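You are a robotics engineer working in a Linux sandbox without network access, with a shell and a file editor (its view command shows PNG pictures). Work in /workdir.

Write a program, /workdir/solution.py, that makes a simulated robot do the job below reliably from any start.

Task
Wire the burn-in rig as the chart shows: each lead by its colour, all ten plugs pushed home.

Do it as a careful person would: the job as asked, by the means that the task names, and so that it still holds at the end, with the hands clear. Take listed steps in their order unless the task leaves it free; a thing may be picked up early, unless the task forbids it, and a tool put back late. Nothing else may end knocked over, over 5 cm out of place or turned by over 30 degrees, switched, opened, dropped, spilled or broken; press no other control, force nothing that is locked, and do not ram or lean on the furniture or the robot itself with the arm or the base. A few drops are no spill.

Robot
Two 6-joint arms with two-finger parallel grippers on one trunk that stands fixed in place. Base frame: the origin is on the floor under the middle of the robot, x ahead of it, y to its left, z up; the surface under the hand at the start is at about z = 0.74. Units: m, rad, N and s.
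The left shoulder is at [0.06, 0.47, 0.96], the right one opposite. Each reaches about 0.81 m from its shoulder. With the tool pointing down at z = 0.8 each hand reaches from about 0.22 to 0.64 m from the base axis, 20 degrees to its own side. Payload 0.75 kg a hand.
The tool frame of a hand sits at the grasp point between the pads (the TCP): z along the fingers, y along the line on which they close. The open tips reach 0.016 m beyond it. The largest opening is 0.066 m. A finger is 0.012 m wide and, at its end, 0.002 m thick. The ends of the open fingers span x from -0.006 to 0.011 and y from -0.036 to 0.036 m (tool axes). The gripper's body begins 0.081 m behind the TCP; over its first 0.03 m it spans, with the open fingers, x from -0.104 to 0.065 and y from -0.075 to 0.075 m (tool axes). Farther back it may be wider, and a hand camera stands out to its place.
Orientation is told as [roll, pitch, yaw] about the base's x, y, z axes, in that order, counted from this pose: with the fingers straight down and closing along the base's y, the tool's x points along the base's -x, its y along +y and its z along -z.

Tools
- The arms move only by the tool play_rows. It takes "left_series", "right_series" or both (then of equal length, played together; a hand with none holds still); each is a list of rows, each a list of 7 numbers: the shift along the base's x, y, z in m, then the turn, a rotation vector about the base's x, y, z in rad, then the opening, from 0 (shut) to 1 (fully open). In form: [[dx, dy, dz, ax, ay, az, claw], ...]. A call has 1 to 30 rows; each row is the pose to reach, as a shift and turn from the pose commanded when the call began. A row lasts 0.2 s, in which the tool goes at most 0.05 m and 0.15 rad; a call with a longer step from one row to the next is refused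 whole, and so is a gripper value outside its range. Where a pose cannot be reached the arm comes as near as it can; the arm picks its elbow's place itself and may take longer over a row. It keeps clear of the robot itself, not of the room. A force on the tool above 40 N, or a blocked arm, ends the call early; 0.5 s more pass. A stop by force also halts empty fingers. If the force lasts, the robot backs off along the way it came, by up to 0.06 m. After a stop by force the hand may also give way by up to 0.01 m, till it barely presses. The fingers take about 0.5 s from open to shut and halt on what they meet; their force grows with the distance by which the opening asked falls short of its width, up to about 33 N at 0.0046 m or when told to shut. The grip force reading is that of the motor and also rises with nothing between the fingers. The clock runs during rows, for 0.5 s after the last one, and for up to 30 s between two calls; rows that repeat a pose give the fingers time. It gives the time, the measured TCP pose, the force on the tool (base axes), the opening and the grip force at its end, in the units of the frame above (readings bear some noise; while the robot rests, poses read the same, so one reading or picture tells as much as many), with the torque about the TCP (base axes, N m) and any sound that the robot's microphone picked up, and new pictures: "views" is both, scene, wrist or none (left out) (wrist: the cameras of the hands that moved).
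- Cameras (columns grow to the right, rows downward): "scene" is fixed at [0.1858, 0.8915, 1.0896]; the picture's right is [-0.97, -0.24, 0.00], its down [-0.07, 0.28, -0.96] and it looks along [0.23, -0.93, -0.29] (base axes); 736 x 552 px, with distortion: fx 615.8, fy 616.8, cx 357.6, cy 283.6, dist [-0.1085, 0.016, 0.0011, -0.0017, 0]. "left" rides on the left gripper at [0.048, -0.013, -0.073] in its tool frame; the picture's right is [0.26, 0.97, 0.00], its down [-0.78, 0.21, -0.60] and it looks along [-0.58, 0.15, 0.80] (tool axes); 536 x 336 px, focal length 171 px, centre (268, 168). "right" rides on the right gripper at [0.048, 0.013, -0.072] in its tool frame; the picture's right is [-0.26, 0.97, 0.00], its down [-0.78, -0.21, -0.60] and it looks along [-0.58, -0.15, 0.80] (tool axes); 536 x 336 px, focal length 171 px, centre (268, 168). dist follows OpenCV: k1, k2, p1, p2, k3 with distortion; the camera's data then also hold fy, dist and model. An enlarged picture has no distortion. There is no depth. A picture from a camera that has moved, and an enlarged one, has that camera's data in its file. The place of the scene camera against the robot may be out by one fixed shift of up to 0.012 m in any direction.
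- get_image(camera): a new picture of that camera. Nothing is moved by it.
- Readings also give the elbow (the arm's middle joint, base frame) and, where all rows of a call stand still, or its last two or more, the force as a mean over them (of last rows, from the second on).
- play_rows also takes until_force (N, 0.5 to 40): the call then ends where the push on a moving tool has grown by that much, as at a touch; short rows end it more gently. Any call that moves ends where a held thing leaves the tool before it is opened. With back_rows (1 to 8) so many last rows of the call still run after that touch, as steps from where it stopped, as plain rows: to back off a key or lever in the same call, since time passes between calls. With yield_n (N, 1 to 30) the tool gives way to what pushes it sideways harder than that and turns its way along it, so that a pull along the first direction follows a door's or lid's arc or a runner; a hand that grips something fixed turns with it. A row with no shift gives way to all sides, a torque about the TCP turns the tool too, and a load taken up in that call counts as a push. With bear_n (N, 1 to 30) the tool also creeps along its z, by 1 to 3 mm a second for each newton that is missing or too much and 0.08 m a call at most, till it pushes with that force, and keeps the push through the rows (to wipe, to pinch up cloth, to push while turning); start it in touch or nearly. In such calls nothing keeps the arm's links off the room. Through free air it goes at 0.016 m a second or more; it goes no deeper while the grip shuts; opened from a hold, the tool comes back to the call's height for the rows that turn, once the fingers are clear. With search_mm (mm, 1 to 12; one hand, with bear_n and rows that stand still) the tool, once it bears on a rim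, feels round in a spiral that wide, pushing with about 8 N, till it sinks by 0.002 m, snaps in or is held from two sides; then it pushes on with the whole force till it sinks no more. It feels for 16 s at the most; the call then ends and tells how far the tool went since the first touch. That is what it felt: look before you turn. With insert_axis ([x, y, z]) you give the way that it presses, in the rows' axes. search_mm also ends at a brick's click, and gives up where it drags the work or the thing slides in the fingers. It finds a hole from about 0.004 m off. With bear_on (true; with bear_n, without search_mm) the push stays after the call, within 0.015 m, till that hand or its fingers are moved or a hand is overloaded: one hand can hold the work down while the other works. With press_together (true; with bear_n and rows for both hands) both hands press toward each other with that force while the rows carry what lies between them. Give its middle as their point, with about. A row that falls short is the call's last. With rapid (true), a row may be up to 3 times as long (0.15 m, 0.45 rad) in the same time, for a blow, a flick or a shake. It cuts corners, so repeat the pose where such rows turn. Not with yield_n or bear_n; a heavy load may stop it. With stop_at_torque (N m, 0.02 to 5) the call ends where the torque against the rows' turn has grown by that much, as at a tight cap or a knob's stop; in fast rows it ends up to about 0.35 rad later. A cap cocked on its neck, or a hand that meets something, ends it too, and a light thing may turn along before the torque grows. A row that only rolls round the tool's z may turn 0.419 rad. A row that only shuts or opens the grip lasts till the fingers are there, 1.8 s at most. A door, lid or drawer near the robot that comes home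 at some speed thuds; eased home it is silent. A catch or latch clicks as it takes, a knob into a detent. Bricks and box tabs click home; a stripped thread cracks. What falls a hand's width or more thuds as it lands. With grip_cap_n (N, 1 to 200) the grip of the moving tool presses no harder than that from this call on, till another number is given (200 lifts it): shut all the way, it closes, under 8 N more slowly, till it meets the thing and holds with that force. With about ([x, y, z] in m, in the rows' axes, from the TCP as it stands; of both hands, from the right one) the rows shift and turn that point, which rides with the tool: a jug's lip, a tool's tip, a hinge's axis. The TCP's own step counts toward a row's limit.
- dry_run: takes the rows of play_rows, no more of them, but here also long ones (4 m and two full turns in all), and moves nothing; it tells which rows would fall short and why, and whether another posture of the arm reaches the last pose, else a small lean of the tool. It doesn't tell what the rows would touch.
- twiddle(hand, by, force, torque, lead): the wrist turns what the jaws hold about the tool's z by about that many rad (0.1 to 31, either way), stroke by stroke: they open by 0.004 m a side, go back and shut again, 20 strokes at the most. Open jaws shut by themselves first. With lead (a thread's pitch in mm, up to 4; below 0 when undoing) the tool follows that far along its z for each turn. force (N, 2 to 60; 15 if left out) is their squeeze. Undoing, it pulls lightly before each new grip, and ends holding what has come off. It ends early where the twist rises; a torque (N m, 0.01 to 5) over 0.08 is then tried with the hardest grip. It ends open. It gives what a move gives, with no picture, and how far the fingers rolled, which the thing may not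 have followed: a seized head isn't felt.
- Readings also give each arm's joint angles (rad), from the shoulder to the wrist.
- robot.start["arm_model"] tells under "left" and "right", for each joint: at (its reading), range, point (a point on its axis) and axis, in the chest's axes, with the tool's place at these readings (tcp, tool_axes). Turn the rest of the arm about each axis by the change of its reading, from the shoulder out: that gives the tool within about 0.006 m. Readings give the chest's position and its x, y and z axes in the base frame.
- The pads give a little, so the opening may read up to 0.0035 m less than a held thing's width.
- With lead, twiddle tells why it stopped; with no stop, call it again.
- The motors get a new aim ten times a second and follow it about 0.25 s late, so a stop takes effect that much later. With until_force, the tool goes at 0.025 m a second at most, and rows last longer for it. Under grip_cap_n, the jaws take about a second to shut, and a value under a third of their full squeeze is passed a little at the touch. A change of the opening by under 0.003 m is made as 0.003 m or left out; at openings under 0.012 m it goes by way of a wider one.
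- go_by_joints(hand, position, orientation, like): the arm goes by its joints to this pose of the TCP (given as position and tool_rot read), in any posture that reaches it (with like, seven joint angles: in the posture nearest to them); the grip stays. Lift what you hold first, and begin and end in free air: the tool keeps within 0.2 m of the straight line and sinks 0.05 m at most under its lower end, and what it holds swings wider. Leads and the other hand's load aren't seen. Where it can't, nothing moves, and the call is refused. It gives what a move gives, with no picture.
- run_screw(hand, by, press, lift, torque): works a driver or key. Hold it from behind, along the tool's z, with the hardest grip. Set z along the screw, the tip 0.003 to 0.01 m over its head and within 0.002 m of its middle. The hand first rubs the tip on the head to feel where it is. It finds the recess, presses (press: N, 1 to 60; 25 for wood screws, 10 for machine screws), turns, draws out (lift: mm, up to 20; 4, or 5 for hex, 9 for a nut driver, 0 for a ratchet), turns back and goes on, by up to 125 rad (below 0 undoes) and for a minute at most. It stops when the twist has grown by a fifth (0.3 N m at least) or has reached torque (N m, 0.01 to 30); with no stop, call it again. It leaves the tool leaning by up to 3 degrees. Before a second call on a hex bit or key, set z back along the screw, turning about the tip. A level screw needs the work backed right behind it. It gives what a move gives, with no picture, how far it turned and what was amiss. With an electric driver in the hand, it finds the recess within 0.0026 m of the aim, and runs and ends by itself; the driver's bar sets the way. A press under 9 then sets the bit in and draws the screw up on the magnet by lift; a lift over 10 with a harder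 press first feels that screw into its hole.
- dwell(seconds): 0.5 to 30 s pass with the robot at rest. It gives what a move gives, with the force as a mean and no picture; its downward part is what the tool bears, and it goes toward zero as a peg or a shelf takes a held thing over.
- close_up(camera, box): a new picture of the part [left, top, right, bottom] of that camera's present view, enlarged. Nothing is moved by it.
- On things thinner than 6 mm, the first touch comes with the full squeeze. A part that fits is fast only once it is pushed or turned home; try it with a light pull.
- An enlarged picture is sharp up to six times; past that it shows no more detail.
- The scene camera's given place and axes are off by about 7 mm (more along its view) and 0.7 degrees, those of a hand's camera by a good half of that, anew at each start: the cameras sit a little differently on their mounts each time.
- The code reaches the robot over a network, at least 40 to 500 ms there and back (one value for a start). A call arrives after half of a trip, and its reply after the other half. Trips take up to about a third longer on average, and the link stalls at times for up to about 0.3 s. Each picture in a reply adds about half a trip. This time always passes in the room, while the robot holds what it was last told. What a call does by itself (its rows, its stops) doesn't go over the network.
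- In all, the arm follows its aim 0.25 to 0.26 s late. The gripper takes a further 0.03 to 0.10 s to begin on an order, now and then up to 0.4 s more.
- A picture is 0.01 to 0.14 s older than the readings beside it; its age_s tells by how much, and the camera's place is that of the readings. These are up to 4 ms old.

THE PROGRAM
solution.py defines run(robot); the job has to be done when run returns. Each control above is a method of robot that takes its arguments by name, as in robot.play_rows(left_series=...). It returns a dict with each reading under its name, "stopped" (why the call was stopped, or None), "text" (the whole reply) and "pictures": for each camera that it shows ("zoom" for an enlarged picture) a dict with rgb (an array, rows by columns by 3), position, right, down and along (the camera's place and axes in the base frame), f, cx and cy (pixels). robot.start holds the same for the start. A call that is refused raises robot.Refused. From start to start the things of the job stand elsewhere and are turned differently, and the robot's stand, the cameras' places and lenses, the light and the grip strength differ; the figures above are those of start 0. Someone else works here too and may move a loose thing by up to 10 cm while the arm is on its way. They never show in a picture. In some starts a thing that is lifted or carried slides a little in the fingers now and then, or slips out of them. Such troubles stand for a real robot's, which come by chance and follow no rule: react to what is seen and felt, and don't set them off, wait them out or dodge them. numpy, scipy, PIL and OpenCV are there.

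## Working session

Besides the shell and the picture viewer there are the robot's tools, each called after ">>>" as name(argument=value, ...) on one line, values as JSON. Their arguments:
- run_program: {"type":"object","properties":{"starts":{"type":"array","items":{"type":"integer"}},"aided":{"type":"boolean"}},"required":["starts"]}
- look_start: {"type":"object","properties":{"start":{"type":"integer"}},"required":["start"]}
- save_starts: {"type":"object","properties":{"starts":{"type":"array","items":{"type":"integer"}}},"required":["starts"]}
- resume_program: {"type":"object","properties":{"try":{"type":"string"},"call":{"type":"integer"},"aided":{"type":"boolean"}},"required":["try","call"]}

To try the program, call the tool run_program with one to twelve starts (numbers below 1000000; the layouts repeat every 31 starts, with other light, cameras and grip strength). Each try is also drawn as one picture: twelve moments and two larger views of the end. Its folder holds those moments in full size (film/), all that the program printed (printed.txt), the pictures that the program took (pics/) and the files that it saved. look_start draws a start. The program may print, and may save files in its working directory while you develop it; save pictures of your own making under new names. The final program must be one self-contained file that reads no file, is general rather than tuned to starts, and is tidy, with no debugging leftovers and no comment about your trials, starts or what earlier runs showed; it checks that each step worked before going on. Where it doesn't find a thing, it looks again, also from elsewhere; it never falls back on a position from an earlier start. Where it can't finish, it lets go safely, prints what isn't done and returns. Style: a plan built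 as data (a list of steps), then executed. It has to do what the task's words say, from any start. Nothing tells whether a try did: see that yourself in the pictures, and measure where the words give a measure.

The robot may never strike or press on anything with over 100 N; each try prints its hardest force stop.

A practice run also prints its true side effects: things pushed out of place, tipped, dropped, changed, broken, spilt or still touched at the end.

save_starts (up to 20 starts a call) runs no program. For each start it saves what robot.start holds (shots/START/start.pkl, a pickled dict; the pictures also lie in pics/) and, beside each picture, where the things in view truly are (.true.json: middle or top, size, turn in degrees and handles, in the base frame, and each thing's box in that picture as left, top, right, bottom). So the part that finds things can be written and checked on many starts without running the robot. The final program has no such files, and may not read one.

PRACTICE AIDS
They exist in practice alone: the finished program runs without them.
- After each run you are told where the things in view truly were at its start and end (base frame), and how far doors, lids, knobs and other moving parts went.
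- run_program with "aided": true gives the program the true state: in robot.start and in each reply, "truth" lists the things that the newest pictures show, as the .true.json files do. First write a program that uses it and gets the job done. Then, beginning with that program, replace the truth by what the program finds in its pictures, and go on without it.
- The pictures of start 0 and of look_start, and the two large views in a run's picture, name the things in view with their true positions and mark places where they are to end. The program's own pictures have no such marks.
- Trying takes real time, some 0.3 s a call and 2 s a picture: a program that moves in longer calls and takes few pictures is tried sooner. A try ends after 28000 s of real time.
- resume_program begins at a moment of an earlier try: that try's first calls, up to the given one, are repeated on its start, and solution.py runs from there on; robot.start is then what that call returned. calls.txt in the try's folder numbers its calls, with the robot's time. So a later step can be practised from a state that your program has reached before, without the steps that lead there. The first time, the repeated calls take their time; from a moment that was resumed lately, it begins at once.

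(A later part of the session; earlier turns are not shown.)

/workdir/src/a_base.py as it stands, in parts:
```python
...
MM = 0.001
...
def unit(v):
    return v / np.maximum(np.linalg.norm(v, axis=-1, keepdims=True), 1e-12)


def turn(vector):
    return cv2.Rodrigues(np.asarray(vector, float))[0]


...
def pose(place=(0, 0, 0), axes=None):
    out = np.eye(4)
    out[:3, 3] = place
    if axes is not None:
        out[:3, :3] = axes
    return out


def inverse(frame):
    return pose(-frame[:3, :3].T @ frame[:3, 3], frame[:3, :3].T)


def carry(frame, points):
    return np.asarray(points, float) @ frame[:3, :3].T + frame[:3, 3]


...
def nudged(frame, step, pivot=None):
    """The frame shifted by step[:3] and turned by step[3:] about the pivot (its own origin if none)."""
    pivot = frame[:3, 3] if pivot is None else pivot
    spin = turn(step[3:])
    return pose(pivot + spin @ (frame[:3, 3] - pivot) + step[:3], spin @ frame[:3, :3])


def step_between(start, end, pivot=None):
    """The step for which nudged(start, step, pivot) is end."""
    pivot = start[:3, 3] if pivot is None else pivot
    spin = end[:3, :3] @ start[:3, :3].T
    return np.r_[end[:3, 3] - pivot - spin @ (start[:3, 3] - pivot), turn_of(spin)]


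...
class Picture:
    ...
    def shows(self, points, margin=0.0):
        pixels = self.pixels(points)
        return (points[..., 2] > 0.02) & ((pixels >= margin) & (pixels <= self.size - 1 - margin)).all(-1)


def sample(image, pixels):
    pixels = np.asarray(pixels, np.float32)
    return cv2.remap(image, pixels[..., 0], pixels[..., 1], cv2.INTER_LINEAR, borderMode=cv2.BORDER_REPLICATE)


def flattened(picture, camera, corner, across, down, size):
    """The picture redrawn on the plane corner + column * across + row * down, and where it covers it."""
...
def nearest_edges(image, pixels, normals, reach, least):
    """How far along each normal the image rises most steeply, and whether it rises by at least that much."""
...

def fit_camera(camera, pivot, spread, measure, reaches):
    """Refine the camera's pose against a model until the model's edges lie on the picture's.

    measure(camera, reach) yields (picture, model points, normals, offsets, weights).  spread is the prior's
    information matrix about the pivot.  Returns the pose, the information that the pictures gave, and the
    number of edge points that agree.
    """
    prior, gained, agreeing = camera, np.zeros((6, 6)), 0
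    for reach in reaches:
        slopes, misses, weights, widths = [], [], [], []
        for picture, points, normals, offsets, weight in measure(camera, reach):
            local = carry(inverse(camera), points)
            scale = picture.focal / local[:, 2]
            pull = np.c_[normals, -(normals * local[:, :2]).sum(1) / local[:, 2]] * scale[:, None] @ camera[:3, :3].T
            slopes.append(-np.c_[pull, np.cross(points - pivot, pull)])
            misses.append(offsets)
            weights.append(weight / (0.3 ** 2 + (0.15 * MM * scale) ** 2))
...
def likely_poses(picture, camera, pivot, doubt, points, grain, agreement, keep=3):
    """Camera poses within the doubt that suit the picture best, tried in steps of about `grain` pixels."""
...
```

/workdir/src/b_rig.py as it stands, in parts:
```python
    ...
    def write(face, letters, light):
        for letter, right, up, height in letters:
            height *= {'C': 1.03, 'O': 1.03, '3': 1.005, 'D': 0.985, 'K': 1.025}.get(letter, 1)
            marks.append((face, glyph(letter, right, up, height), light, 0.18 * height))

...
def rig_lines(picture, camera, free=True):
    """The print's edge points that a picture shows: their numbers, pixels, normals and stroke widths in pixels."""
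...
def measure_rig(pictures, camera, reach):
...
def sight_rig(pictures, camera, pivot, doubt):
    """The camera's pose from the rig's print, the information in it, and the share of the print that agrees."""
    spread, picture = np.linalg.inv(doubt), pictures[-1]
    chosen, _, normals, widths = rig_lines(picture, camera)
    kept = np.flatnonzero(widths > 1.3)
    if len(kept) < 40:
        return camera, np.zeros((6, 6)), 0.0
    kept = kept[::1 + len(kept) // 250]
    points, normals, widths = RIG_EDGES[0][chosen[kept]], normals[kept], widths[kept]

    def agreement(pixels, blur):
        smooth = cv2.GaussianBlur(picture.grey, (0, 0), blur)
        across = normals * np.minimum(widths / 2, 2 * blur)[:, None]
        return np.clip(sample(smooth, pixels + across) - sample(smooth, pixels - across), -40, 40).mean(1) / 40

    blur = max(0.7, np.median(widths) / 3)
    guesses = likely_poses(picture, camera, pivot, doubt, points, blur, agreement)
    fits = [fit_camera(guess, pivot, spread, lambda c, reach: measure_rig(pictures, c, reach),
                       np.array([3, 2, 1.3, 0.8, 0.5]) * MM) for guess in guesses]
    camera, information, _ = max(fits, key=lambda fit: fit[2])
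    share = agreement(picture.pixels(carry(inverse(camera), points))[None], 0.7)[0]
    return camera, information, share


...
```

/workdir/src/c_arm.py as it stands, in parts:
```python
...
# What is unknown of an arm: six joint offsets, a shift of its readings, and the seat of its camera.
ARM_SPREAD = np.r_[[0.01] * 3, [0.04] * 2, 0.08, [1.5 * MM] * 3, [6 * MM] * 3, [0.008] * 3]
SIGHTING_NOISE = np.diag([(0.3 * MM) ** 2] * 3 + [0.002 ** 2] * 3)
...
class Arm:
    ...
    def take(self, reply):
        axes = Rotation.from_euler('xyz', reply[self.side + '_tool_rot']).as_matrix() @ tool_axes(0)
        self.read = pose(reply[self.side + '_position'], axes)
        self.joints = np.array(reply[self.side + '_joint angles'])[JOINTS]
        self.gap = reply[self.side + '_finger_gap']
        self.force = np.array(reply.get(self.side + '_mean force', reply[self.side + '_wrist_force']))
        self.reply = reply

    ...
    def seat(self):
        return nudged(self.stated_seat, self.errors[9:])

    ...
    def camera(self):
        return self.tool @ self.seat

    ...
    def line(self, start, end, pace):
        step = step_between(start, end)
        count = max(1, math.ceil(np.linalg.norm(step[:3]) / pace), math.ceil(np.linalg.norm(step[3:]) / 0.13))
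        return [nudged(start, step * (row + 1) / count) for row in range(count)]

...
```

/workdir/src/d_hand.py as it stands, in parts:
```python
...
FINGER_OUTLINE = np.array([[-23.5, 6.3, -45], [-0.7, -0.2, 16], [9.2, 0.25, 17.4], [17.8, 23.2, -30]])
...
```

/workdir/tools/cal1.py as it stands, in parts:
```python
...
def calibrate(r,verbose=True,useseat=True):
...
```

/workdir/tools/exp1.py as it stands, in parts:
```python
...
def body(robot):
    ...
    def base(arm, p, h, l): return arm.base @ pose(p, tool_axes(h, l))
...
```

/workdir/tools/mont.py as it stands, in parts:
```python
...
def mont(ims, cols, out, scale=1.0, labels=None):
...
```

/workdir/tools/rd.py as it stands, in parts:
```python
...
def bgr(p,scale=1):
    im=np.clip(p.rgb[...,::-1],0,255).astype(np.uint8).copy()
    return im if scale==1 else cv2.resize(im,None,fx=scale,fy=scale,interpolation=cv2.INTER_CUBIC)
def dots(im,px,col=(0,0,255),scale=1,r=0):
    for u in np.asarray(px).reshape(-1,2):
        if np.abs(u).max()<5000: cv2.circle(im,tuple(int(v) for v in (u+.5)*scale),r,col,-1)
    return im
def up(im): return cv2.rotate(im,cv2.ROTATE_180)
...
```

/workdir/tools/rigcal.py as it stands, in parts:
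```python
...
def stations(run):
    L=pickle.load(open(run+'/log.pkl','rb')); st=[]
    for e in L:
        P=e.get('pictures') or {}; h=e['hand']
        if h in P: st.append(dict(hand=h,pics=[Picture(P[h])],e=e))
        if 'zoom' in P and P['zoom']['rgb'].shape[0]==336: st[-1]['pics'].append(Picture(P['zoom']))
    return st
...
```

```bash
cd /workdir; sed -i 's/ARM_SPREAD = np.r_\[\[0.01\] \* 3, \[0.04\] \* 2, 0.08,/ARM_SPREAD = np.r_[0.025, 0.012, 0.012, 0.06, 0.04, 0.06,/' src/c_arm.py; python3 - <<'E'
import sys; sys.path[:0]=['/workdir/tools']
from cal1 import *
ims=[]
for r in ('9:0','9:8','9:7'):
  L,S,arms,cal=calibrate(r,False)
  for s in S:
    if s['tag'][0] in('tile','fingers'):
        a=arms[s['side']=='right']; a.take(s['reply']); o=[]
        for p in s['pics']:
            im,seen=flattened(p,a.camera,np.array([-.02,.6,0]),-Y*2*MM,-X*2*MM,(600,110))
            v=im[seen]; v=v[v.sum(1)>250]
            if len(v): m=np.median(v,0); o.append(f'{m} {m/m[1]}')
        print(s['tag'],*o)
  if r=='9:0':
    import json
    s=[s for s in S if s['tag'][0]=='tile' and s['side']=='left'][1:]
    for q in s:
      a=arms[0]; a.take(q['reply'])
      for c in ([.357,.35],[.444,.444],[.296,.258]):
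        c=carry(a.base,[*c,.746]); im,seen=flattened(q['pics'][1],a.camera,c+[.02,.035,0],-Y*.15*MM,-X*.15*MM,(467,267))
        if seen.mean()>.9: ims.append(im[...,::-1].astype(np.uint8))
    sys.path.insert(0,'tools'); import rigcal
    for run in ('runs/008_start0','runs/007_start0'):
      for e in rigcal.stations(run):
        a=arms[e['hand']=='right']; a.take(e['e'])
        for c in ([.357,.35],[.444,.444],[.296,.258],[.367,-.266]):
          c=carry(a.base,[*c,.746]); d=a.camera[:3,3]-c
          if len(e['pics'])>1 and unit(d)[2]>.85 and np.linalg.norm(d)<.2 and a.gap>.025:
            im,seen=flattened(e['pics'][1],a.camera,c+[.02,.035,0],-Y*.15*MM,-X*.15*MM,(467,267))
            if seen.mean()>.7: ims.append(im[...,::-1].astype(np.uint8))
for im in ims:
    for k in range(8): cv2.line(im,(int(k*66.67+33),0),(int(k*66.67+33),267),(0,0,0),1)
    for k in range(5): cv2.line(im,(0,int(k*66.67)),(467,int(k*66.67)),(0,0,0),1)
mont(ims[:16],4,'v/a.png')
E
```

```text
9:0 rig [510.15  48.47  -0.13] [-0.15]
 dq [ 0.25  0.09  0.05 -0.04 -1.16 -3.56] shift [-0.01  0.11 -0.22] seat [-1.76 -2.29  3.14  0.75  4.2  -2.39] fingers [-1.44 -2.36  3.25 -0.62  4.13 -3.55]
 dq [ 0.12  0.13  0.19 -0.73 -0.71  0.21] shift [ 0.01 -0.11  0.25] seat [ 0.01 -3.01  6.29 -3.97 -6.94  2.27] fingers [ 0.07 -2.89  6.27 -1.64 -5.12  3.28]
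 chi2 [8.87 1.99 0.62 1.07 1.45 1.11 1.64 1.09 1.08 0.32 0.53 0.15 0.32 0.27 0.02]
('fingers', 'left') [220.46 206.9  175.13] [1.07 1.   0.85] [183.29 171.89 145.28] [1.07 1.   0.85]
('fingers', 'left') [207.1  193.87 163.9 ] [1.07 1.   0.85] [194.   181.28 153.01] [1.07 1.   0.84]
('fingers', 'left') [204.11 190.59 160.5 ] [1.07 1.   0.84] [191.75 179.   151.11] [1.07 1.   0.84]
('tile', 'left', True) [190.95 177.78 149.68] [1.07 1.   0.84] [182.5  169.44 141.98] [1.08 1.   0.84]
('tile', 'left', True) [209.47 195.53 164.02] [1.07 1.   0.84] [221.12 205.84 172.88] [1.07 1.   0.84]
('tile', 'left', True) [215.03 201.66 169.25] [1.07 1.   0.84] [195.91 183.1  153.56] [1.07 1.   0.84]
('fingers', 'right') [198.94 183.42 151.91] [1.08 1.   0.83] [200.62 185.91 152.38] [1.08 1.   0.82]
('fingers', 'right') [207.63 191.56 158.59] [1.08 1.   0.83] [177.38 164.56 134.49] [1.08 1.   0.82]
('fingers', 'right') [207.28 191.5  158.68] [1.08 1.   0.83] [189.38 175.32 142.82] [1.08 1.   0.81]
('tile', 'right', True) [217.4  200.26 165.81] [1.09 1.   0.83] [227.28 208.5  173.3 ] [1.09 1.   0.83]
('tile', 'right', True) [212.91 196.12 162.94] [1.09 1.   0.83] [205.99 189.9  157.62] [1.08 1.   0.83]
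('tile', 'right', True) [231.53 213.61 177.5 ] [1.08 1.   0.83] [222.23 205.   170.19] [1.08 1.   0.83]
9:8 rig [457.49  -1.29   0.83] [-0.88]
 dq [ 2.43  0.3  -0.31 -5.24 -1.75 -2.07] shift [-0.31 -0.2  -0.07] seat [ 0.92  4.09 -5.25 -8.37 -2.94 -4.99] fingers [ 1.53  4.18 -5.12 -8.91 -3.39 -6.69]
 dq [-2.24 -0.68  0.72  4.89  1.32  0.37] shift [ 0.31  0.2  -0.14] seat [  3.72  -0.01  -6.74 -10.2    1.93  -1.91] fingers [ 4.02 -0.16 -6.8  -6.93  1.75 -1.05]
 chi2 [16.02  3.59  0.55  5.28  2.85  1.78  7.91  9.99  1.16  4.93  0.41  0.85  0.66  0.24]
('fingers', 'left') [157.24 156.56 141.41] [1.  1.  0.9] [154.75 153.65 138.  ] [1.01 1.   0.9 ]
('fingers', 'left') [148.   147.06 132.5 ] [1.01 1.   0.9 ] [153.72 152.3  136.06] [1.01 1.   0.89]
('fingers', 'left') [150.59 149.5  134.78] [1.01 1.   0.9 ] [140.59 139.13 123.86] [1.01 1.   0.89]
('tile', 'left', True) [158.5  157.03 141.5 ] [1.01 1.   0.9 ] [156.12 154.53 138.65] [1.01 1.   0.9 ]
('tile', 'left', True) [160.95 159.81 143.25] [1.01 1.   0.9 ] [162.25 160.82 144.22] [1.01 1.   0.9 ]
('tile', 'left', True) [171.3  170.06 152.13] [1.01 1.   0.89] [163.   161.78 144.42] [1.01 1.   0.89]
('fingers', 'right') [107.49 105.05  88.25] [1.02 1.   0.84] [106.26 103.89  86.89] [1.02 1.   0.84]
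('fingers', 'right') [98.   95.81 80.27] [1.02 1.   0.84] [98.05 96.04 80.65] [1.02 1.   0.84]
('fingers', 'right') [104.15 102.    85.99] [1.02 1.   0.84] [97.97 95.91 80.34] [1.02 1.   0.84]
('tile', 'right', True) [110.   107.31  90.01] [1.03 1.   0.84] [121.71 118.62 100.49] [1.03 1.   0.85]
('tile', 'right', True) [107.9  105.54  89.19] [1.02 1.   0.85] [114.14 111.6   95.  ] [1.02 1.   0.85]
('tile', 'right', True) [117.58 115.15  97.93] [1.02 1.   0.85] [111.82 109.7   93.57] [1.02 1.   0.85]
9:7 rig [456.25  -3.37  -1.29] [-0.68]
 dq [ 1.15  0.64 -0.3  -1.98 -0.93  0.77] shift [-0.13 -0.34  0.12] seat [-8.73 -0.68  8.78  0.44 -2.67 -6.86] fingers [-8.9  -0.5   8.93  0.18  3.21 -8.11]
 dq [-0.77  0.12  0.47  0.42  1.26 -0.37] shift [0.13 0.34 0.2 ] seat [ 1.37  0.83 -0.61 -2.96 -5.53  0.27] fingers [ 1.42  0.73 -0.81 -2.07 -2.11  0.68]
 chi2 [6.26 3.72 1.94 4.93 1.83 0.9  1.1  3.34 3.13 1.16 0.48 0.94 0.45 0.11]
('fingers', 'left') [212.94 215.37 197.03] [0.99 1.   0.91] [196.38 199.03 181.59] [0.99 1.   0.91]
('fingers', 'left') [202.33 204.25 185.78] [0.99 1.   0.91] [205.23 206.91 188.89] [0.99 1.   0.91]
('fingers', 'left') [222.25 224.18 204.31] [0.99 1.   0.91] [220.66 222.66 202.74] [0.99 1.   0.91]
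('tile', 'left', True) [223.93 225.39 205.25] [0.99 1.   0.91] [161.93 162.43 147.38] [1.   1.   0.91]
('tile', 'left', True) [213.06 215.29 194.89] [0.99 1.   0.91] [197.13 198.32 179.25] [0.99 1.   0.9 ]
('tile', 'left', True) [227.5  229.94 208.84] [0.99 1.   0.91] [215.21 217.45 197.15] [0.99 1.   0.91]
('fingers', 'right') [182.19 182.48 164.29] [1.  1.  0.9] [154.59 155.5  139.  ] [0.99 1.   0.89]
('fingers', 'right') [163.17 163.46 147.29] [1.  1.  0.9] [138.66 139.23 123.95] [1.   1.   0.89]
('fingers', 'right') [178.98 179.47 161.71] [1.  1.  0.9] [138.36 138.63 122.96] [1.   1.   0.89]
('tile', 'right', True) [181.45 180.98 161.75] [1.   1.   0.89] [181.1  179.88 161.08] [1.01 1.   0.9 ]
('tile', 'right', True) [178.57 178.42 159.75] [1.  1.  0.9] [198.25 197.79 177.44] [1.  1.  0.9]
('tile', 'right', True) [178.73 178.77 160.62] [1.  1.  0.9] [195.18 195.14 175.44] [1.  1.  0.9]
```

View /workdir/v/a.png

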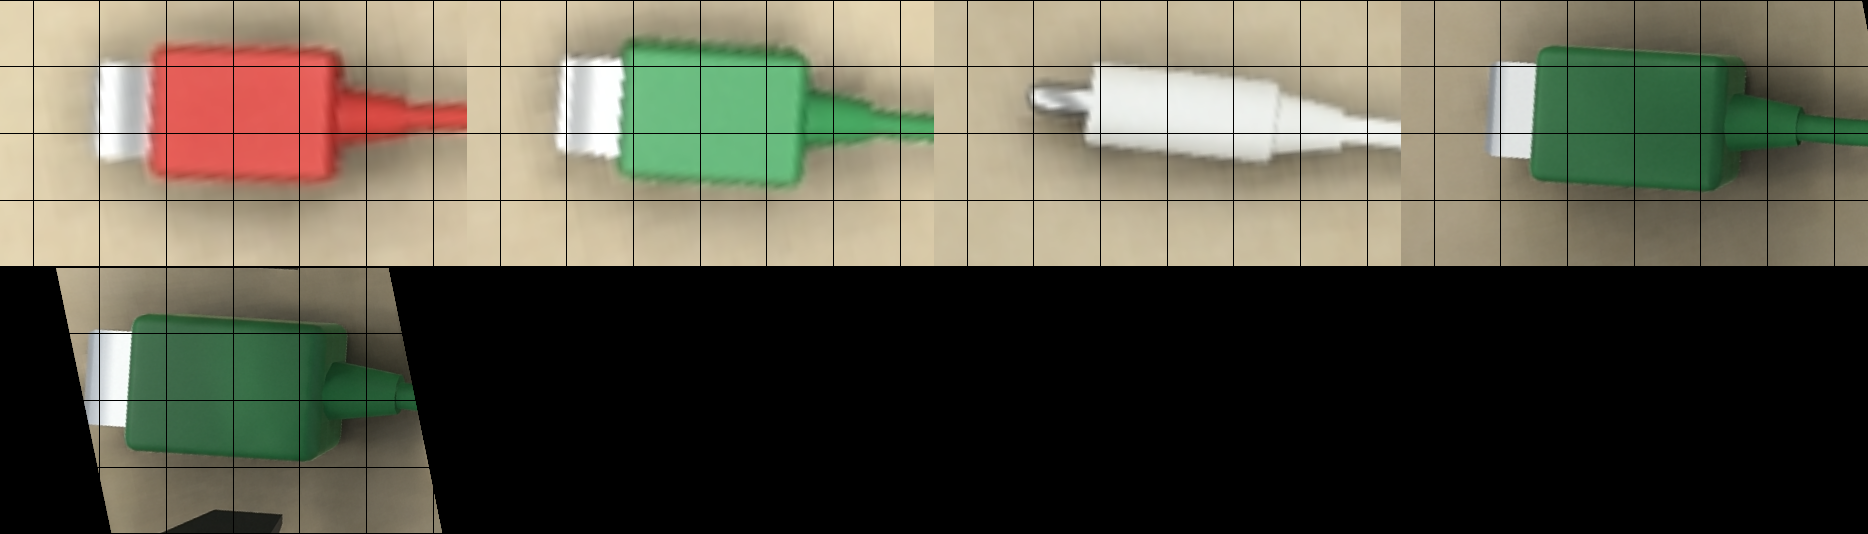

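```bash
cd /workdir; python3 - <<'E'
import sys; sys.path[:0]=['/workdir/tools']
from cal1 import *
import json
ims=[]
for r in ('9:8','9:11'):
  L,S,arms,cal=calibrate(r,False)
  for s in S:
    if s['share']>.35:
        a=arms[s['side']=='right']; a.take(s['reply'])
        rig=a.read@a.seat@inverse(s['cam'])   # rig in base as read
        tool=s['cam']@inverse(a.seat)
        d=step_between(a.read,inverse(a.base)@tool)
        m=step_between(a.camera,s['cam'],s['piv'])
        print(s['tag'][:2],a.read[:3,3],a.joints,'true-read',d[:3]*1000,np.degrees(d[3:]),'res',m*1000,np.sqrt(np.diag(np.linalg.inv(s['g']+np.eye(6))))[:3]*1000)
        if r=='9:8' and s['tag'][0]!='tile':
            p=s['pics'][0]; ims.append(up(dots(bgr(p,1.5),rig_lines(p,s['cam'])[1],scale=1.5)))
mont(ims[:3]+ims[5:8],2,'v/a.png')
E
```

```text
9:8 rig [457.49  -1.29   0.83] [-0.88]
 dq [ 2.43  0.3  -0.31 -5.24 -1.75 -2.07] shift [-0.31 -0.2  -0.07] seat [ 0.92  4.09 -5.25 -8.37 -2.94 -4.99] fingers [ 1.53  4.18 -5.12 -8.91 -3.39 -6.69]
 dq [-2.24 -0.68  0.72  4.89  1.32  0.37] shift [ 0.31  0.2  -0.14] seat [  3.72  -0.01  -6.74 -10.2    1.93  -1.91] fingers [ 4.02 -0.16 -6.8  -6.93  1.75 -1.05]
 chi2 [16.02  3.59  0.55  5.28  2.85  1.78  7.91  9.99  1.16  4.93  0.41  0.85  0.66  0.24]
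('lock', 'left') [0.41 0.1  0.97] [ 0.95  0.35  1.49 -0.46  1.05  1.13] true-read [  0.54 -15.64   8.14] [ 2.32 -4.45 -6.34] res [ 0.12 -0.12  0.03 -2.91  7.86  1.17] [0.04 0.04 0.06]
('station', 'left') [0.41 0.04 0.87] [ 1.04  0.58  1.49 -0.65  0.76  1.25] true-read [ -8.26 -20.74   7.06] [ 1.81 -4.37 -7.51] res [ 0.09 -0.07  0.14 -2.62  2.16  1.65] [0.08 0.07 0.07]
('station', 'left') [0.39 0.25 0.86] [ 0.79  0.2   2.12 -0.7   0.67  1.51] true-read [  1.49 -19.47   5.22] [ 2.15 -2.82 -8.66] res [ 0.03  0.11  0.16 -0.57  2.09 -0.1 ] [0.27 0.1  0.26]
('station', 'left') [0.39 0.34 0.91] [ 0.3  -0.08  2.27  0.24  0.59 -0.48] true-read [ 3.28 -6.04  0.26] [ 4.55 -3.71 -7.18] res [-0.04 -0.1  -0.17  3.28 -3.59 -1.27] [0.17 0.24 0.18]
('station', 'left') [0.39 0.19 0.9 ] [ 0.88  0.39  1.62 -0.42  1.26  1.94] true-read [  5.55 -14.05   5.36] [ 2.15 -3.61 -7.2 ] res [-0.1  -0.31  0.05  1.3   2.87  1.06] [0.27 0.16 0.25]
('tile', 'left') [0.35 0.14 1.08] [0.81 0.19 1.28 0.12 1.55 2.39] true-read [ 4.86 -6.08 -0.93] [ 2.47 -5.18 -3.86] res [ 0.81 -0.27  0.08  2.77  2.65 -0.5 ] [1.28 1.2  0.67]
('tile', 'left') [0.35 0.32 1.08] [ 0.37 -0.16  1.68  0.17  1.55  1.95] true-read [ 7.21  1.4  -1.9 ] [ 4.46 -4.06 -4.13] res [-0.33  0.36 -0.15  4.51 -2.35 -1.74] [0.65 1.38 0.54]
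('lock', 'right') [ 0.42 -0.1   0.97] [ 0.95  0.35  1.47 -0.45  1.06  1.11] true-read [ -0.25 -13.46  -4.54] [ 1.94  4.79 -4.29] res [0.26 0.03 0.36 0.45 6.13 0.45] [0.05 0.03 0.08]
('station', 'right') [ 0.44 -0.03  0.87] [ 0.97  0.61  1.43 -0.53  0.67  0.96] true-read [  5.67 -17.37  -3.5 ] [ 1.54  4.09 -5.32] res [ 0.04  0.16  0.28 -0.21 -0.14  0.21] [0.06 0.05 0.04]
('station', 'right') [ 0.46 -0.24  0.86] [ 0.65  0.32  1.92 -0.56  0.58  1.1 ] true-read [ -3.19 -16.32  -3.93] [ 2.3   3.05 -6.03] res [-0.07 -0.   -0.63  1.02  0.95  1.27] [0.12 0.08 0.05]
('station', 'right') [ 0.47 -0.33  0.9 ] [ 0.23  0.2   1.93  0.34  0.72 -0.77] true-read [-2.39 -5.47  3.53] [ 4.2   2.22 -4.78] res [-0.17 -0.11 -0.11  1.06 -0.9  -0.45] [0.61 0.16 0.53]
('station', 'right') [ 0.44 -0.18  0.9 ] [ 0.81  0.49  1.46 -0.43  1.22  1.68] true-read [ -5.59 -11.63  -3.39] [ 2.23  4.04 -4.84] res [ 0.09 -0.02  0.01 -0.54  2.63  0.52] [0.29 0.13 0.18]
('tile', 'right') [ 0.35 -0.14  1.08] [0.81 0.19 1.28 0.12 1.55 2.38] true-read [-4.5  -4.94  3.34] [ 2.39  4.51 -1.88] res [ 0.18 -0.03  0.27 -1.26  1.16  0.42] [1.57 1.54 0.77]
('tile', 'right') [ 0.35 -0.32  1.08] [ 0.37 -0.17  1.71  0.17  1.54  1.95] true-read [-7.57  1.81  2.98] [ 4.08  2.98 -2.18] res [ 0.03 -0.07 -0.03 -0.72 -0.49 -0.04] [6.16 3.29 3.02]
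9:11 rig [501.58 -48.76   1.63] [0.46]
 dq [-1.08 -0.71  0.27  2.57  2.7   2.37] shift [ 0.19 -0.48 -2.86] seat [-6.15 -1.3   8.6  -1.48  7.09 -6.9 ] fingers [-5.7  -1.62  8.39 -4.22  4.15 -8.6 ]
 dq [ 1.73  0.51 -0.07 -4.03  0.53 -0.34] shift [-0.19  0.49  2.46] seat [ 6.25  1.34 -3.39  3.6  -6.41  3.54] fingers [ 6.    1.16 -3.02  2.35 -3.17  4.14]
 chi2 [24.88 12.53  4.03  8.45  6.63  9.41  0.91  6.65  1.23  2.31  2.42  3.15  0.59  1.37  1.57]
('lock', 'left') [0.42 0.11 0.97] [ 0.94  0.35  1.48 -0.46  1.05  1.11] true-read [-1.83 11.87 -1.89] [-0.76  3.38  4.88] res [ 0.68 -0.44  0.71 -0.23  7.46 -0.96] [0.05 0.05 0.07]
('station', 'left') [ 0.47 -0.04  0.87] [ 0.99  0.88  0.93 -0.41  0.87  0.78] true-read [ 1.6  12.38 -1.99] [-0.81  3.75  4.65] res [ 0.31 -0.11  0.85 -2.2   4.22 -0.66] [0.09 0.05 0.05]
('station', 'left') [0.5  0.17 0.86] [ 0.72  0.52  1.6  -0.49  0.71  1.02] true-read [-3.73 12.66 -2.37] [-0.99  2.73  5.51] res [-0.18 -0.15 -0.01 -0.92  4.18 -1.08] [0.12 0.06 0.05]
('station', 'left') [0.51 0.26 0.89] [ 0.36  0.37  1.68  0.27  0.77 -0.61] true-read [-6.83  4.18  0.19] [-2.4   3.69  3.66] res [-0.07  0.66 -0.56 -2.35  0.66 -1.76] [0.13 0.14 0.06]
('station', 'left') [0.48 0.11 0.9 ] [ 0.85  0.76  0.98 -0.41  1.41  1.6 ] true-read [-5.51 10.14 -0.65] [-0.5   2.84  4.65] res [ 0.25  0.05 -0.09  2.67  5.93 -1.6 ] [0.24 0.13 0.14]
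('fingers', 'left') [0.36 0.24 0.79] [ 0.67  0.42  1.98 -0.03  0.76  2.15] true-read [-6.94  5.15  0.55] [-0.16  2.9   5.34] res [-0.04 -0.71 -0.54 -4.17  1.86 -0.04] [3.01 2.5  3.83]
('tile', 'left') [0.35 0.14 1.08] [0.81 0.19 1.27 0.11 1.55 2.38] true-read [-8.44  7.    1.39] [-0.05  3.77  2.74] res [-0.28 -0.07  0.25  1.02  0.18 -0.73] [3.57 2.16 2.25]
('tile', 'left') [0.35 0.32 1.08] [ 0.38 -0.16  1.69  0.16  1.54  1.95] true-read [-11.29   1.32   0.54] [-1.33  3.57  2.84] res [-0.06  0.42 -0.24  3.47  2.56  0.51] [0.74 2.22 0.74]
('lock', 'right') [ 0.42 -0.11  0.97] [ 0.94  0.35  1.49 -0.46  1.05  1.11] true-read [-1.87  5.02  3.42] [-3.23 -2.67  2.8 ] res [ 0.05 -0.14 -0.23 -0.75  0.71 -0.87] [0.06 0.03 0.06]
('station', 'right') [ 0.46 -0.07  0.87] [ 0.91  0.56  1.52 -0.6   0.66  1.09] true-read [-6.02  8.08  1.68] [-3.2  -2.49  3.71] res [-0.24 -0.1  -0.25 -1.92 -0.63  0.01] [0.07 0.06 0.06]
('station', 'right') [ 0.45 -0.29  0.86] [ 0.59  0.25  2.04 -0.64  0.58  1.24] true-read [-1.18  7.16  2.53] [-3.3  -1.29  4.45] res [-0.31 -0.04  0.15  0.34 -2.99  0.31] [0.15 0.09 0.14]
('station', 'right') [ 0.45 -0.38  0.9 ] [ 0.12  0.09  2.07  0.35  0.67 -0.75] true-read [-5.15  4.21 -3.48] [-3.4   0.22  4.53] res [ 0.07  0.38 -0.07  0.61 -3.61  1.49] [1.05 0.64 0.67]
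('station', 'right') [ 0.44 -0.23  0.9 ] [ 0.74  0.43  1.57 -0.44  1.2   1.77] true-read [1.01 3.69 4.55] [-3.51 -1.87  3.47] res [-0.06 -0.    0.12 -0.81 -1.19 -0.29] [0.23 0.15 0.21]
('tile', 'right') [ 0.35 -0.14  1.08] [0.81 0.2  1.27 0.11 1.55 2.39] true-read [-0.07 -0.61 -2.43] [-3.38 -2.34  1.58] res [ 0.2   0.11 -0.06  1.13  0.04 -1.86] [0.92 1.15 0.73]
('tile', 'right') [ 0.35 -0.32  1.08] [ 0.37 -0.17  1.7   0.16  1.55  1.95] true-read [ 0.37 -3.92 -1.87] [-4.09 -0.79  1.98] res [ 0.13  0.03  0.07  0.25 -2.28 -0.03] [3.92 3.6  2.58]
```

View /workdir/v/a.png

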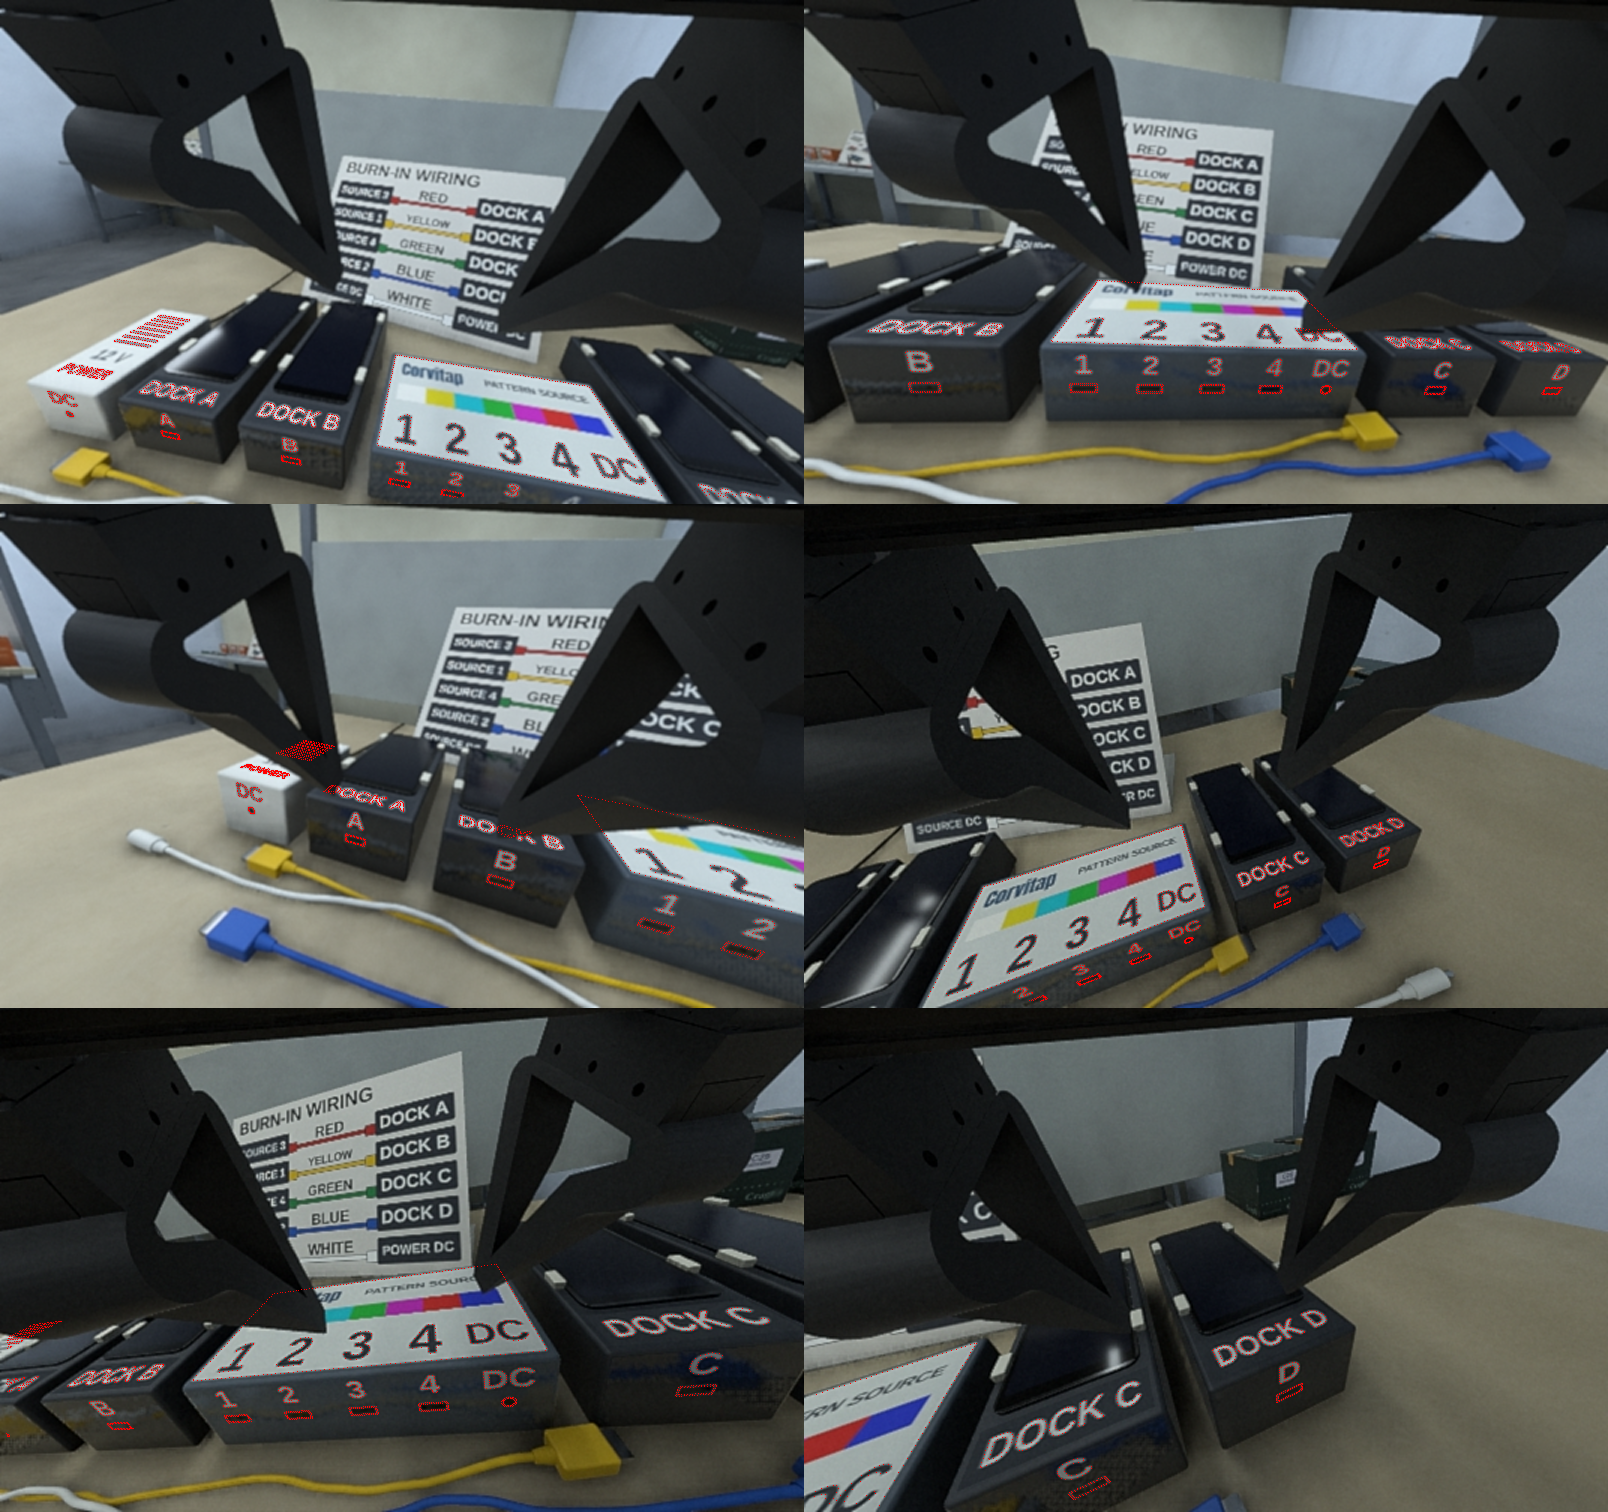

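```bash
cd /workdir; cat > src/e_plug.py <<'E'
from d_hand import *
# ---------------------------------------------------------------- plugs

# How much of each colour there is in a pixel, once the table has been made grey.
TINTS = {'red': (1, -1, 0), 'yellow': (0, 1, -1), 'green': (-1, 1, 0), 'blue': (-1, 0, 1), 'white': (-1, 0, 1)}
PLUG_HEIGHT = 6 * MM
BODY_LENGTH = 28 * MM


def lathed(*rings):
    angles = np.linspace(0, 2 * math.pi, 16, endpoint=False)
    return np.concatenate([np.c_[np.full(16, x), r * np.cos(angles), r * np.sin(angles)] for x, r in rings]) * MM


def rounded(back, front, half_width, half_height, radius):
    ball = unit(np.mgrid[0:3, 0:3, 0:3].reshape(3, -1).T[1:].astype(float)) * radius
    corner = ball + np.array([(front - back) / 2, half_width, half_height]) - radius
    signs = np.mgrid[-1:2:2, -1:2:2, -1:2:2].reshape(3, -1).T
    return ((corner * signs[:, None]).reshape(-1, 3) + (front + back) / 2 * X) * MM


class Shape:
    """A plug's convex parts.  Its frame lies where the nose leaves the body, with x along the nose."""

    def __init__(self, body, sleeve, nose):
        self.body, self.sleeve, self.nose = body, sleeve, nose
        self.half_width, self.nose_length = body[:, 1].max(), nose[:, 0].max()


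FLAT = Shape(rounded(-28, 0, 10, 6, 1.5), lathed((-28, 4.0), (-38.5, 2.7)), rounded(-1, 8.5, 7, 2.25, 0.3))
ROUND = Shape(lathed((0, 6), (-28, 6)), lathed((-28, 5.0), (-38.5, 2.7)), lathed((-1, 2.5), (9, 2.5), (10, 1.0)))


def shape_of(colour):
    return ROUND if colour == 'white' else FLAT


def inside(polygon, pixels, margin):
    polygon = np.asarray(polygon, np.float32)
    return np.array([cv2.pointPolygonTest(polygon, (float(u), float(v)), True) > -margin for u, v in pixels], bool)


def plug_lines(picture, camera, shape):
    """Points on the outline of the plug's coloured parts, their pixels, and normals that point inward."""
    parts, hulls = [shape.body, shape.sleeve], []
    for part in parts:
        pixels = picture.pixels(carry(inverse(camera), part))
        order = cv2.convexHull(pixels.astype(np.float32), returnPoints=False).ravel()
        hulls.append((part[order], pixels[order]))
    points, normals = [], []
    for (corners, pixels), (_, other) in zip(hulls, hulls[::-1]):
        sides, spans = np.roll(corners, -1, 0) - corners, np.roll(pixels, -1, 0) - pixels
        lengths = np.linalg.norm(sides, axis=1)
        ends = np.cumsum(lengths)
        marks = np.arange(0.5 * MM, ends[-1], 0.8 * MM)
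        side = np.searchsorted(ends, marks)
        found = corners[side] + sides[side] * (1 - (ends[side] - marks) / lengths[side])[:, None]
        inward = unit(spans[side])[:, ::-1] * [-1, 1]
        cord = (found[:, 0] < shape.sleeve[:, 0].min() + 0.3 * MM)
        kept = ~cord & ~inside(other, picture.pixels(carry(inverse(camera), found)), 1.5)
        points.append(found[kept])
        normals.append(inward[kept])
    points = np.concatenate(points)
    return points, picture.pixels(carry(inverse(camera), points)), np.concatenate(normals)


def behind_fingers(picture, seat, gap, local):
    """Which of the points, given in the camera's axes, the fingers hide."""
    hidden, in_tool = np.zeros(len(local), bool), carry(seat, local)
    for side in (1, -1):
        corners = (FINGER_OUTLINE * MM + gap / 2 * Y) * [1, side, 1]
        beyond_pad = [side * p[..., 1] - gap / 2 - 0.106 * (16 * MM - p[..., 2]) for p in (in_tool, seat[:3, 3])]
        covered = inside(picture.pixels(carry(inverse(seat), corners)), picture.pixels(local), 0.004 * picture.focal)
        hidden |= covered & ((beyond_pad[0] > 0.3 * MM) | (beyond_pad[1] > 0))
    return hidden


def fit_plug(picture, tint, shape, camera, doubt, hidden):
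    """The camera's pose in the plug's frame, the information in it, and the share of the outline that agrees.

    The doubt is taken about the middle of the plug's body.
    """
    pivot, image = -BODY_LENGTH / 2 * X, cv2.GaussianBlur(picture.rgb @ np.float32(tint), (0, 0), 0.8)
    scale = picture.focal / np.linalg.norm(camera[:3, 3] - pivot)

    def outline(camera):
        points, pixels, normals = plug_lines(picture, camera, shape)
        local = carry(inverse(camera), points)
        kept = picture.shows(local, 3) & ~hidden(local)
        return points[kept], pixels[kept], normals[kept]

    points, _, normals = outline(camera)
    if len(points) < 25:
        return camera, np.zeros((6, 6)), 0.0
    full = max(12.0, 0.4 * np.percentile(image, 99.7))

    def agreement(pixels, blur, normals=normals):
        smooth = cv2.GaussianBlur(image, (0, 0), blur)
        rise = sample(smooth, pixels + 2 * blur * normals) - sample(smooth, pixels - 2 * blur * normals)
        return np.clip(rise / full, -1, 1).mean(1)

    def measure(camera, reach):
        points, pixels, normals = outline(camera)
        if len(points):
            offsets, found = nearest_edges(image, pixels, normals, max(1.5, reach * scale), 0.12 * full)
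            yield picture, points[found], normals[found], offsets[found], np.full(found.sum(), 0.5)

    guess = likely_poses(picture, camera, pivot, doubt, points, max(0.8, 0.8 * MM * scale), agreement, 1)[0]
    camera, information, agreeing = fit_camera(camera, pivot, np.linalg.inv(doubt), measure,
                                               np.array([3, 2, 1.3, 0.8, 0.5, 0.4]) * MM, guess)
    return camera, information, agreeing / max(25, len(outline(camera)[0]))
E
python3 - <<'E'
p='/workdir/src/a_base.py'; t=open(p).read()
t=t.replace("def fit_camera(camera, pivot, spread, measure, reaches):","def fit_camera(prior, pivot, spread, measure, reaches, guess=None):")
t=t.replace("    prior, gained, agreeing = camera, np.zeros((6, 6)), 0\n","    camera, gained, agreeing = prior if guess is None else guess, np.zeros((6, 6)), 0\n")
open(p,'w').write(t)
p='/workdir/src/b_rig.py'; t=open(p).read()
t=t.replace("""fit_camera(guess, pivot, spread, lambda c, reach: measure_rig(pictures, c, reach),
                       np.array([3, 2, 1.3, 0.8, 0.5]) * MM) for guess in guesses]""","""fit_camera(camera, pivot, spread, lambda c, reach: measure_rig(pictures, c, reach),
                       np.array([3, 2, 1.3, 0.8, 0.5]) * MM, guess) for guess in guesses]""")
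open(p,'w').write(t)
E
cat > tools/plugdim.py <<'E'
import sys; sys.path[:0]=['/workdir/tools']
from cal1 import *
from e_plug import *
import e_plug, rigcal, json
from scipy.optimize import least_squares
L,S,arms,cal=calibrate('9:0',False)
TP=[('red',.357,.35,-1),('red',.342,-.193,179),('yellow',.496,.4,-1),('yellow',.487,-.063,179),('green',.296,.258,-4),('green',.262,-.284,176),('blue',.463,.155,-4),('blue',.427,-.387,176),('white',.444,.444,-6),('white',.367,-.266,174)]
tt={'left':np.array([1.07,1,.843]),'right':np.array([1.083,1,.826])}
obs=[];ims=[];lab=[]
for run in ('runs/007_start0','runs/008_start0'):
    for e in rigcal.stations(run):
        a=arms[e['hand']=='right']; a.take(e['e'])
        if a.gap<.025: continue
        for i,(col,x,y,yaw) in enumerate(TP):
            P=a.base@pose([x,y,.746],turn(Z*math.radians(yaw+90)))@pose(.0148*X); cam=inverse(P)@a.camera; sh=shape_of(col)
            for p in e['pics'][1:]:
                if p.shows(carry(inverse(cam),sh.body),3).all() and p.focal/np.linalg.norm(cam[:3,3])>3500:
                    doubt=np.diag(np.r_[[2*MM]*2,.7*MM,.005,.005,.03]**2); tint=np.array(TINTS[col])/tt[a.side]; t=time.time()
                    hid=lambda l,p=p,seat=a.seat,gap=a.gap:behind_fingers(p,seat,gap,l)
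                    c,g,share=fit_plug(p,tint,sh,cam,doubt,hid)
                    print(col,round(p.focal/np.linalg.norm(cam[:3,3])),f'{share:.2f}',step_between(cam,c,-.014*X)*1000,f'{time.time()-t:.2f}')
                    if share>.5: obs.append(dict(p=p,i=i,col=col,cam=c,cam0=cam,tint=tint,hid=hid))
                    im=bgr(p); pts,px,nr=plug_lines(p,c,sh); dots(im,px[~hid(carry(inverse(c),pts))],(255,0,255)); cv2.polylines(im,[cv2.convexHull(np.int32(p.pixels(carry(inverse(c),sh.nose))*16))],True,(0,255,255),1,cv2.LINE_AA,4); ims.append(up(im)); lab.append(f'{share:.2f}')
mont(ims[:24],4,'v/a.png',0.9,lab)
def shape(x,white):
    if white: return Shape(lathed((0,x[0]),(-x[1],x[0])),lathed((-x[1],x[2]),(-38.5,x[3])),ROUND.nose)
    return Shape(rounded(-x[1],0,x[0],x[4],x[5]),lathed((-x[1],x[2]),(-38.5,x[3])),FLAT.nose)
for white in (0,1):
    O=[o for o in obs if (o['col']=='white')==white]; x=np.array([6,28,5,2.7,6,1.5] if white else [10,28,4,2.7,6,1.5],float)
    for it in range(3):
        for o in O:
            p=o['p']; pts,px,nr=plug_lines(p,o['cam'],shape(x,white)); im=cv2.GaussianBlur(p.rgb@np.float32(o['tint']),(0,0),.8)
            off,f=nearest_edges(im,px,nr,5,4); f&=~o['hid'](carry(inverse(o['cam']),pts))&p.shows(carry(inverse(o['cam']),pts),3)
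            o['px']=(px+nr*off[:,None])[f]; o['nr']=nr[f]; o['sl']=(pts[:,0]<-x[1]*MM-.5*MM)[f]
        def res(v):
            sh=shape(v[:6],white); r=[(v[:6]-x)/3]
            for k,o in enumerate(O):
                d=v[6+6*k:12+6*k]*MM; o['c2']=c=nudged(o['cam0'],d,-.014*X); r.append(d/np.r_[2*MM,2*MM,.4*MM,.004,.004,.03])
                for part,m in((sh.body,~o['sl']),(sh.sleeve,o['sl'])):
                    q=o['p'].pixels(carry(inverse(c),part)); r.append(((q@o['nr'][m].T).min(0)-(o['px'][m]*o['nr'][m]).sum(1))/1.0)
            return np.concatenate(r)
        v=least_squares(res,np.r_[x,np.concatenate([step_between(o['cam0'],o['cam'],-.014*X)/MM for o in O])],loss='soft_l1',max_nfev=10).x; r=res(v); x=v[:6]
        for o in O:o['cam']=o['c2']
        print(white,len(O),x,np.median(abs(r)))
E
python3 tools/plugdim.py | tail -50
```

```text
9:0 rig [510.14  48.48  -0.13] [-0.15]
 dq [ 0.25  0.09  0.05 -0.04 -1.16 -3.56] shift [-0.01  0.12 -0.22] seat [-1.76 -2.29  3.14  0.74  4.2  -2.39] fingers [-1.44 -2.36  3.25 -0.62  4.13 -3.55]
 dq [ 0.12  0.13  0.19 -0.73 -0.71  0.21] shift [ 0.01 -0.12  0.25] seat [ 0.01 -3.01  6.29 -3.96 -6.94  2.27] fingers [ 0.07 -2.89  6.27 -1.64 -5.12  3.28]
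 chi2 [8.85 2.03 0.63 1.07 1.45 1.11 1.65 1.1  1.08 0.32 0.53 0.15 0.32 0.27 0.02]
red 4537 0.84 [ 0.32  2.17  2.64 -2.53 -2.41  7.62] 0.01
red 6725 0.84 [ 0.45  2.36  1.87  1.14 -3.73 14.48] 0.01
red 6888 0.86 [ 0.3   2.57  2.11  1.39 -4.02 15.9 ] 0.01
green 4348 0.82 [ 0.58  2.34  2.96 -2.44 -0.99 -6.62] 0.01
green 6906 0.76 [ 0.71  2.2   2.38 -1.43 -1.23 -4.85] 0.01
white 4468 0.83 [ 2.6   2.83  1.03 -0.11 -0.61  6.03] 0.01
white 6690 0.86 [ 2.75  3.07  1.41 -0.06 -0.61  6.05] 0.01
white 6993 0.86 [ 2.45  2.62  1.32  0.01 -0.55  5.2 ] 0.01
0 5 [ 9.78 27.72  4.29  2.87  5.78  1.93] 0.17175909567528436
0 5 [ 9.77 27.6   4.3   2.84  5.8   1.91] 0.17234758749101786
0 5 [ 9.77 27.62  4.3   2.84  5.8   1.93] 0.17422891596498857
1 3 [ 5.89 26.93  5.    2.48  6.    1.5 ] 0.0873885622397097
1 3 [ 5.9  26.92  4.98  2.47  6.    1.5 ] 0.10093902762884
1 3 [ 5.9  26.91  4.98  2.47  6.    1.5 ] 0.09146100427287251
```

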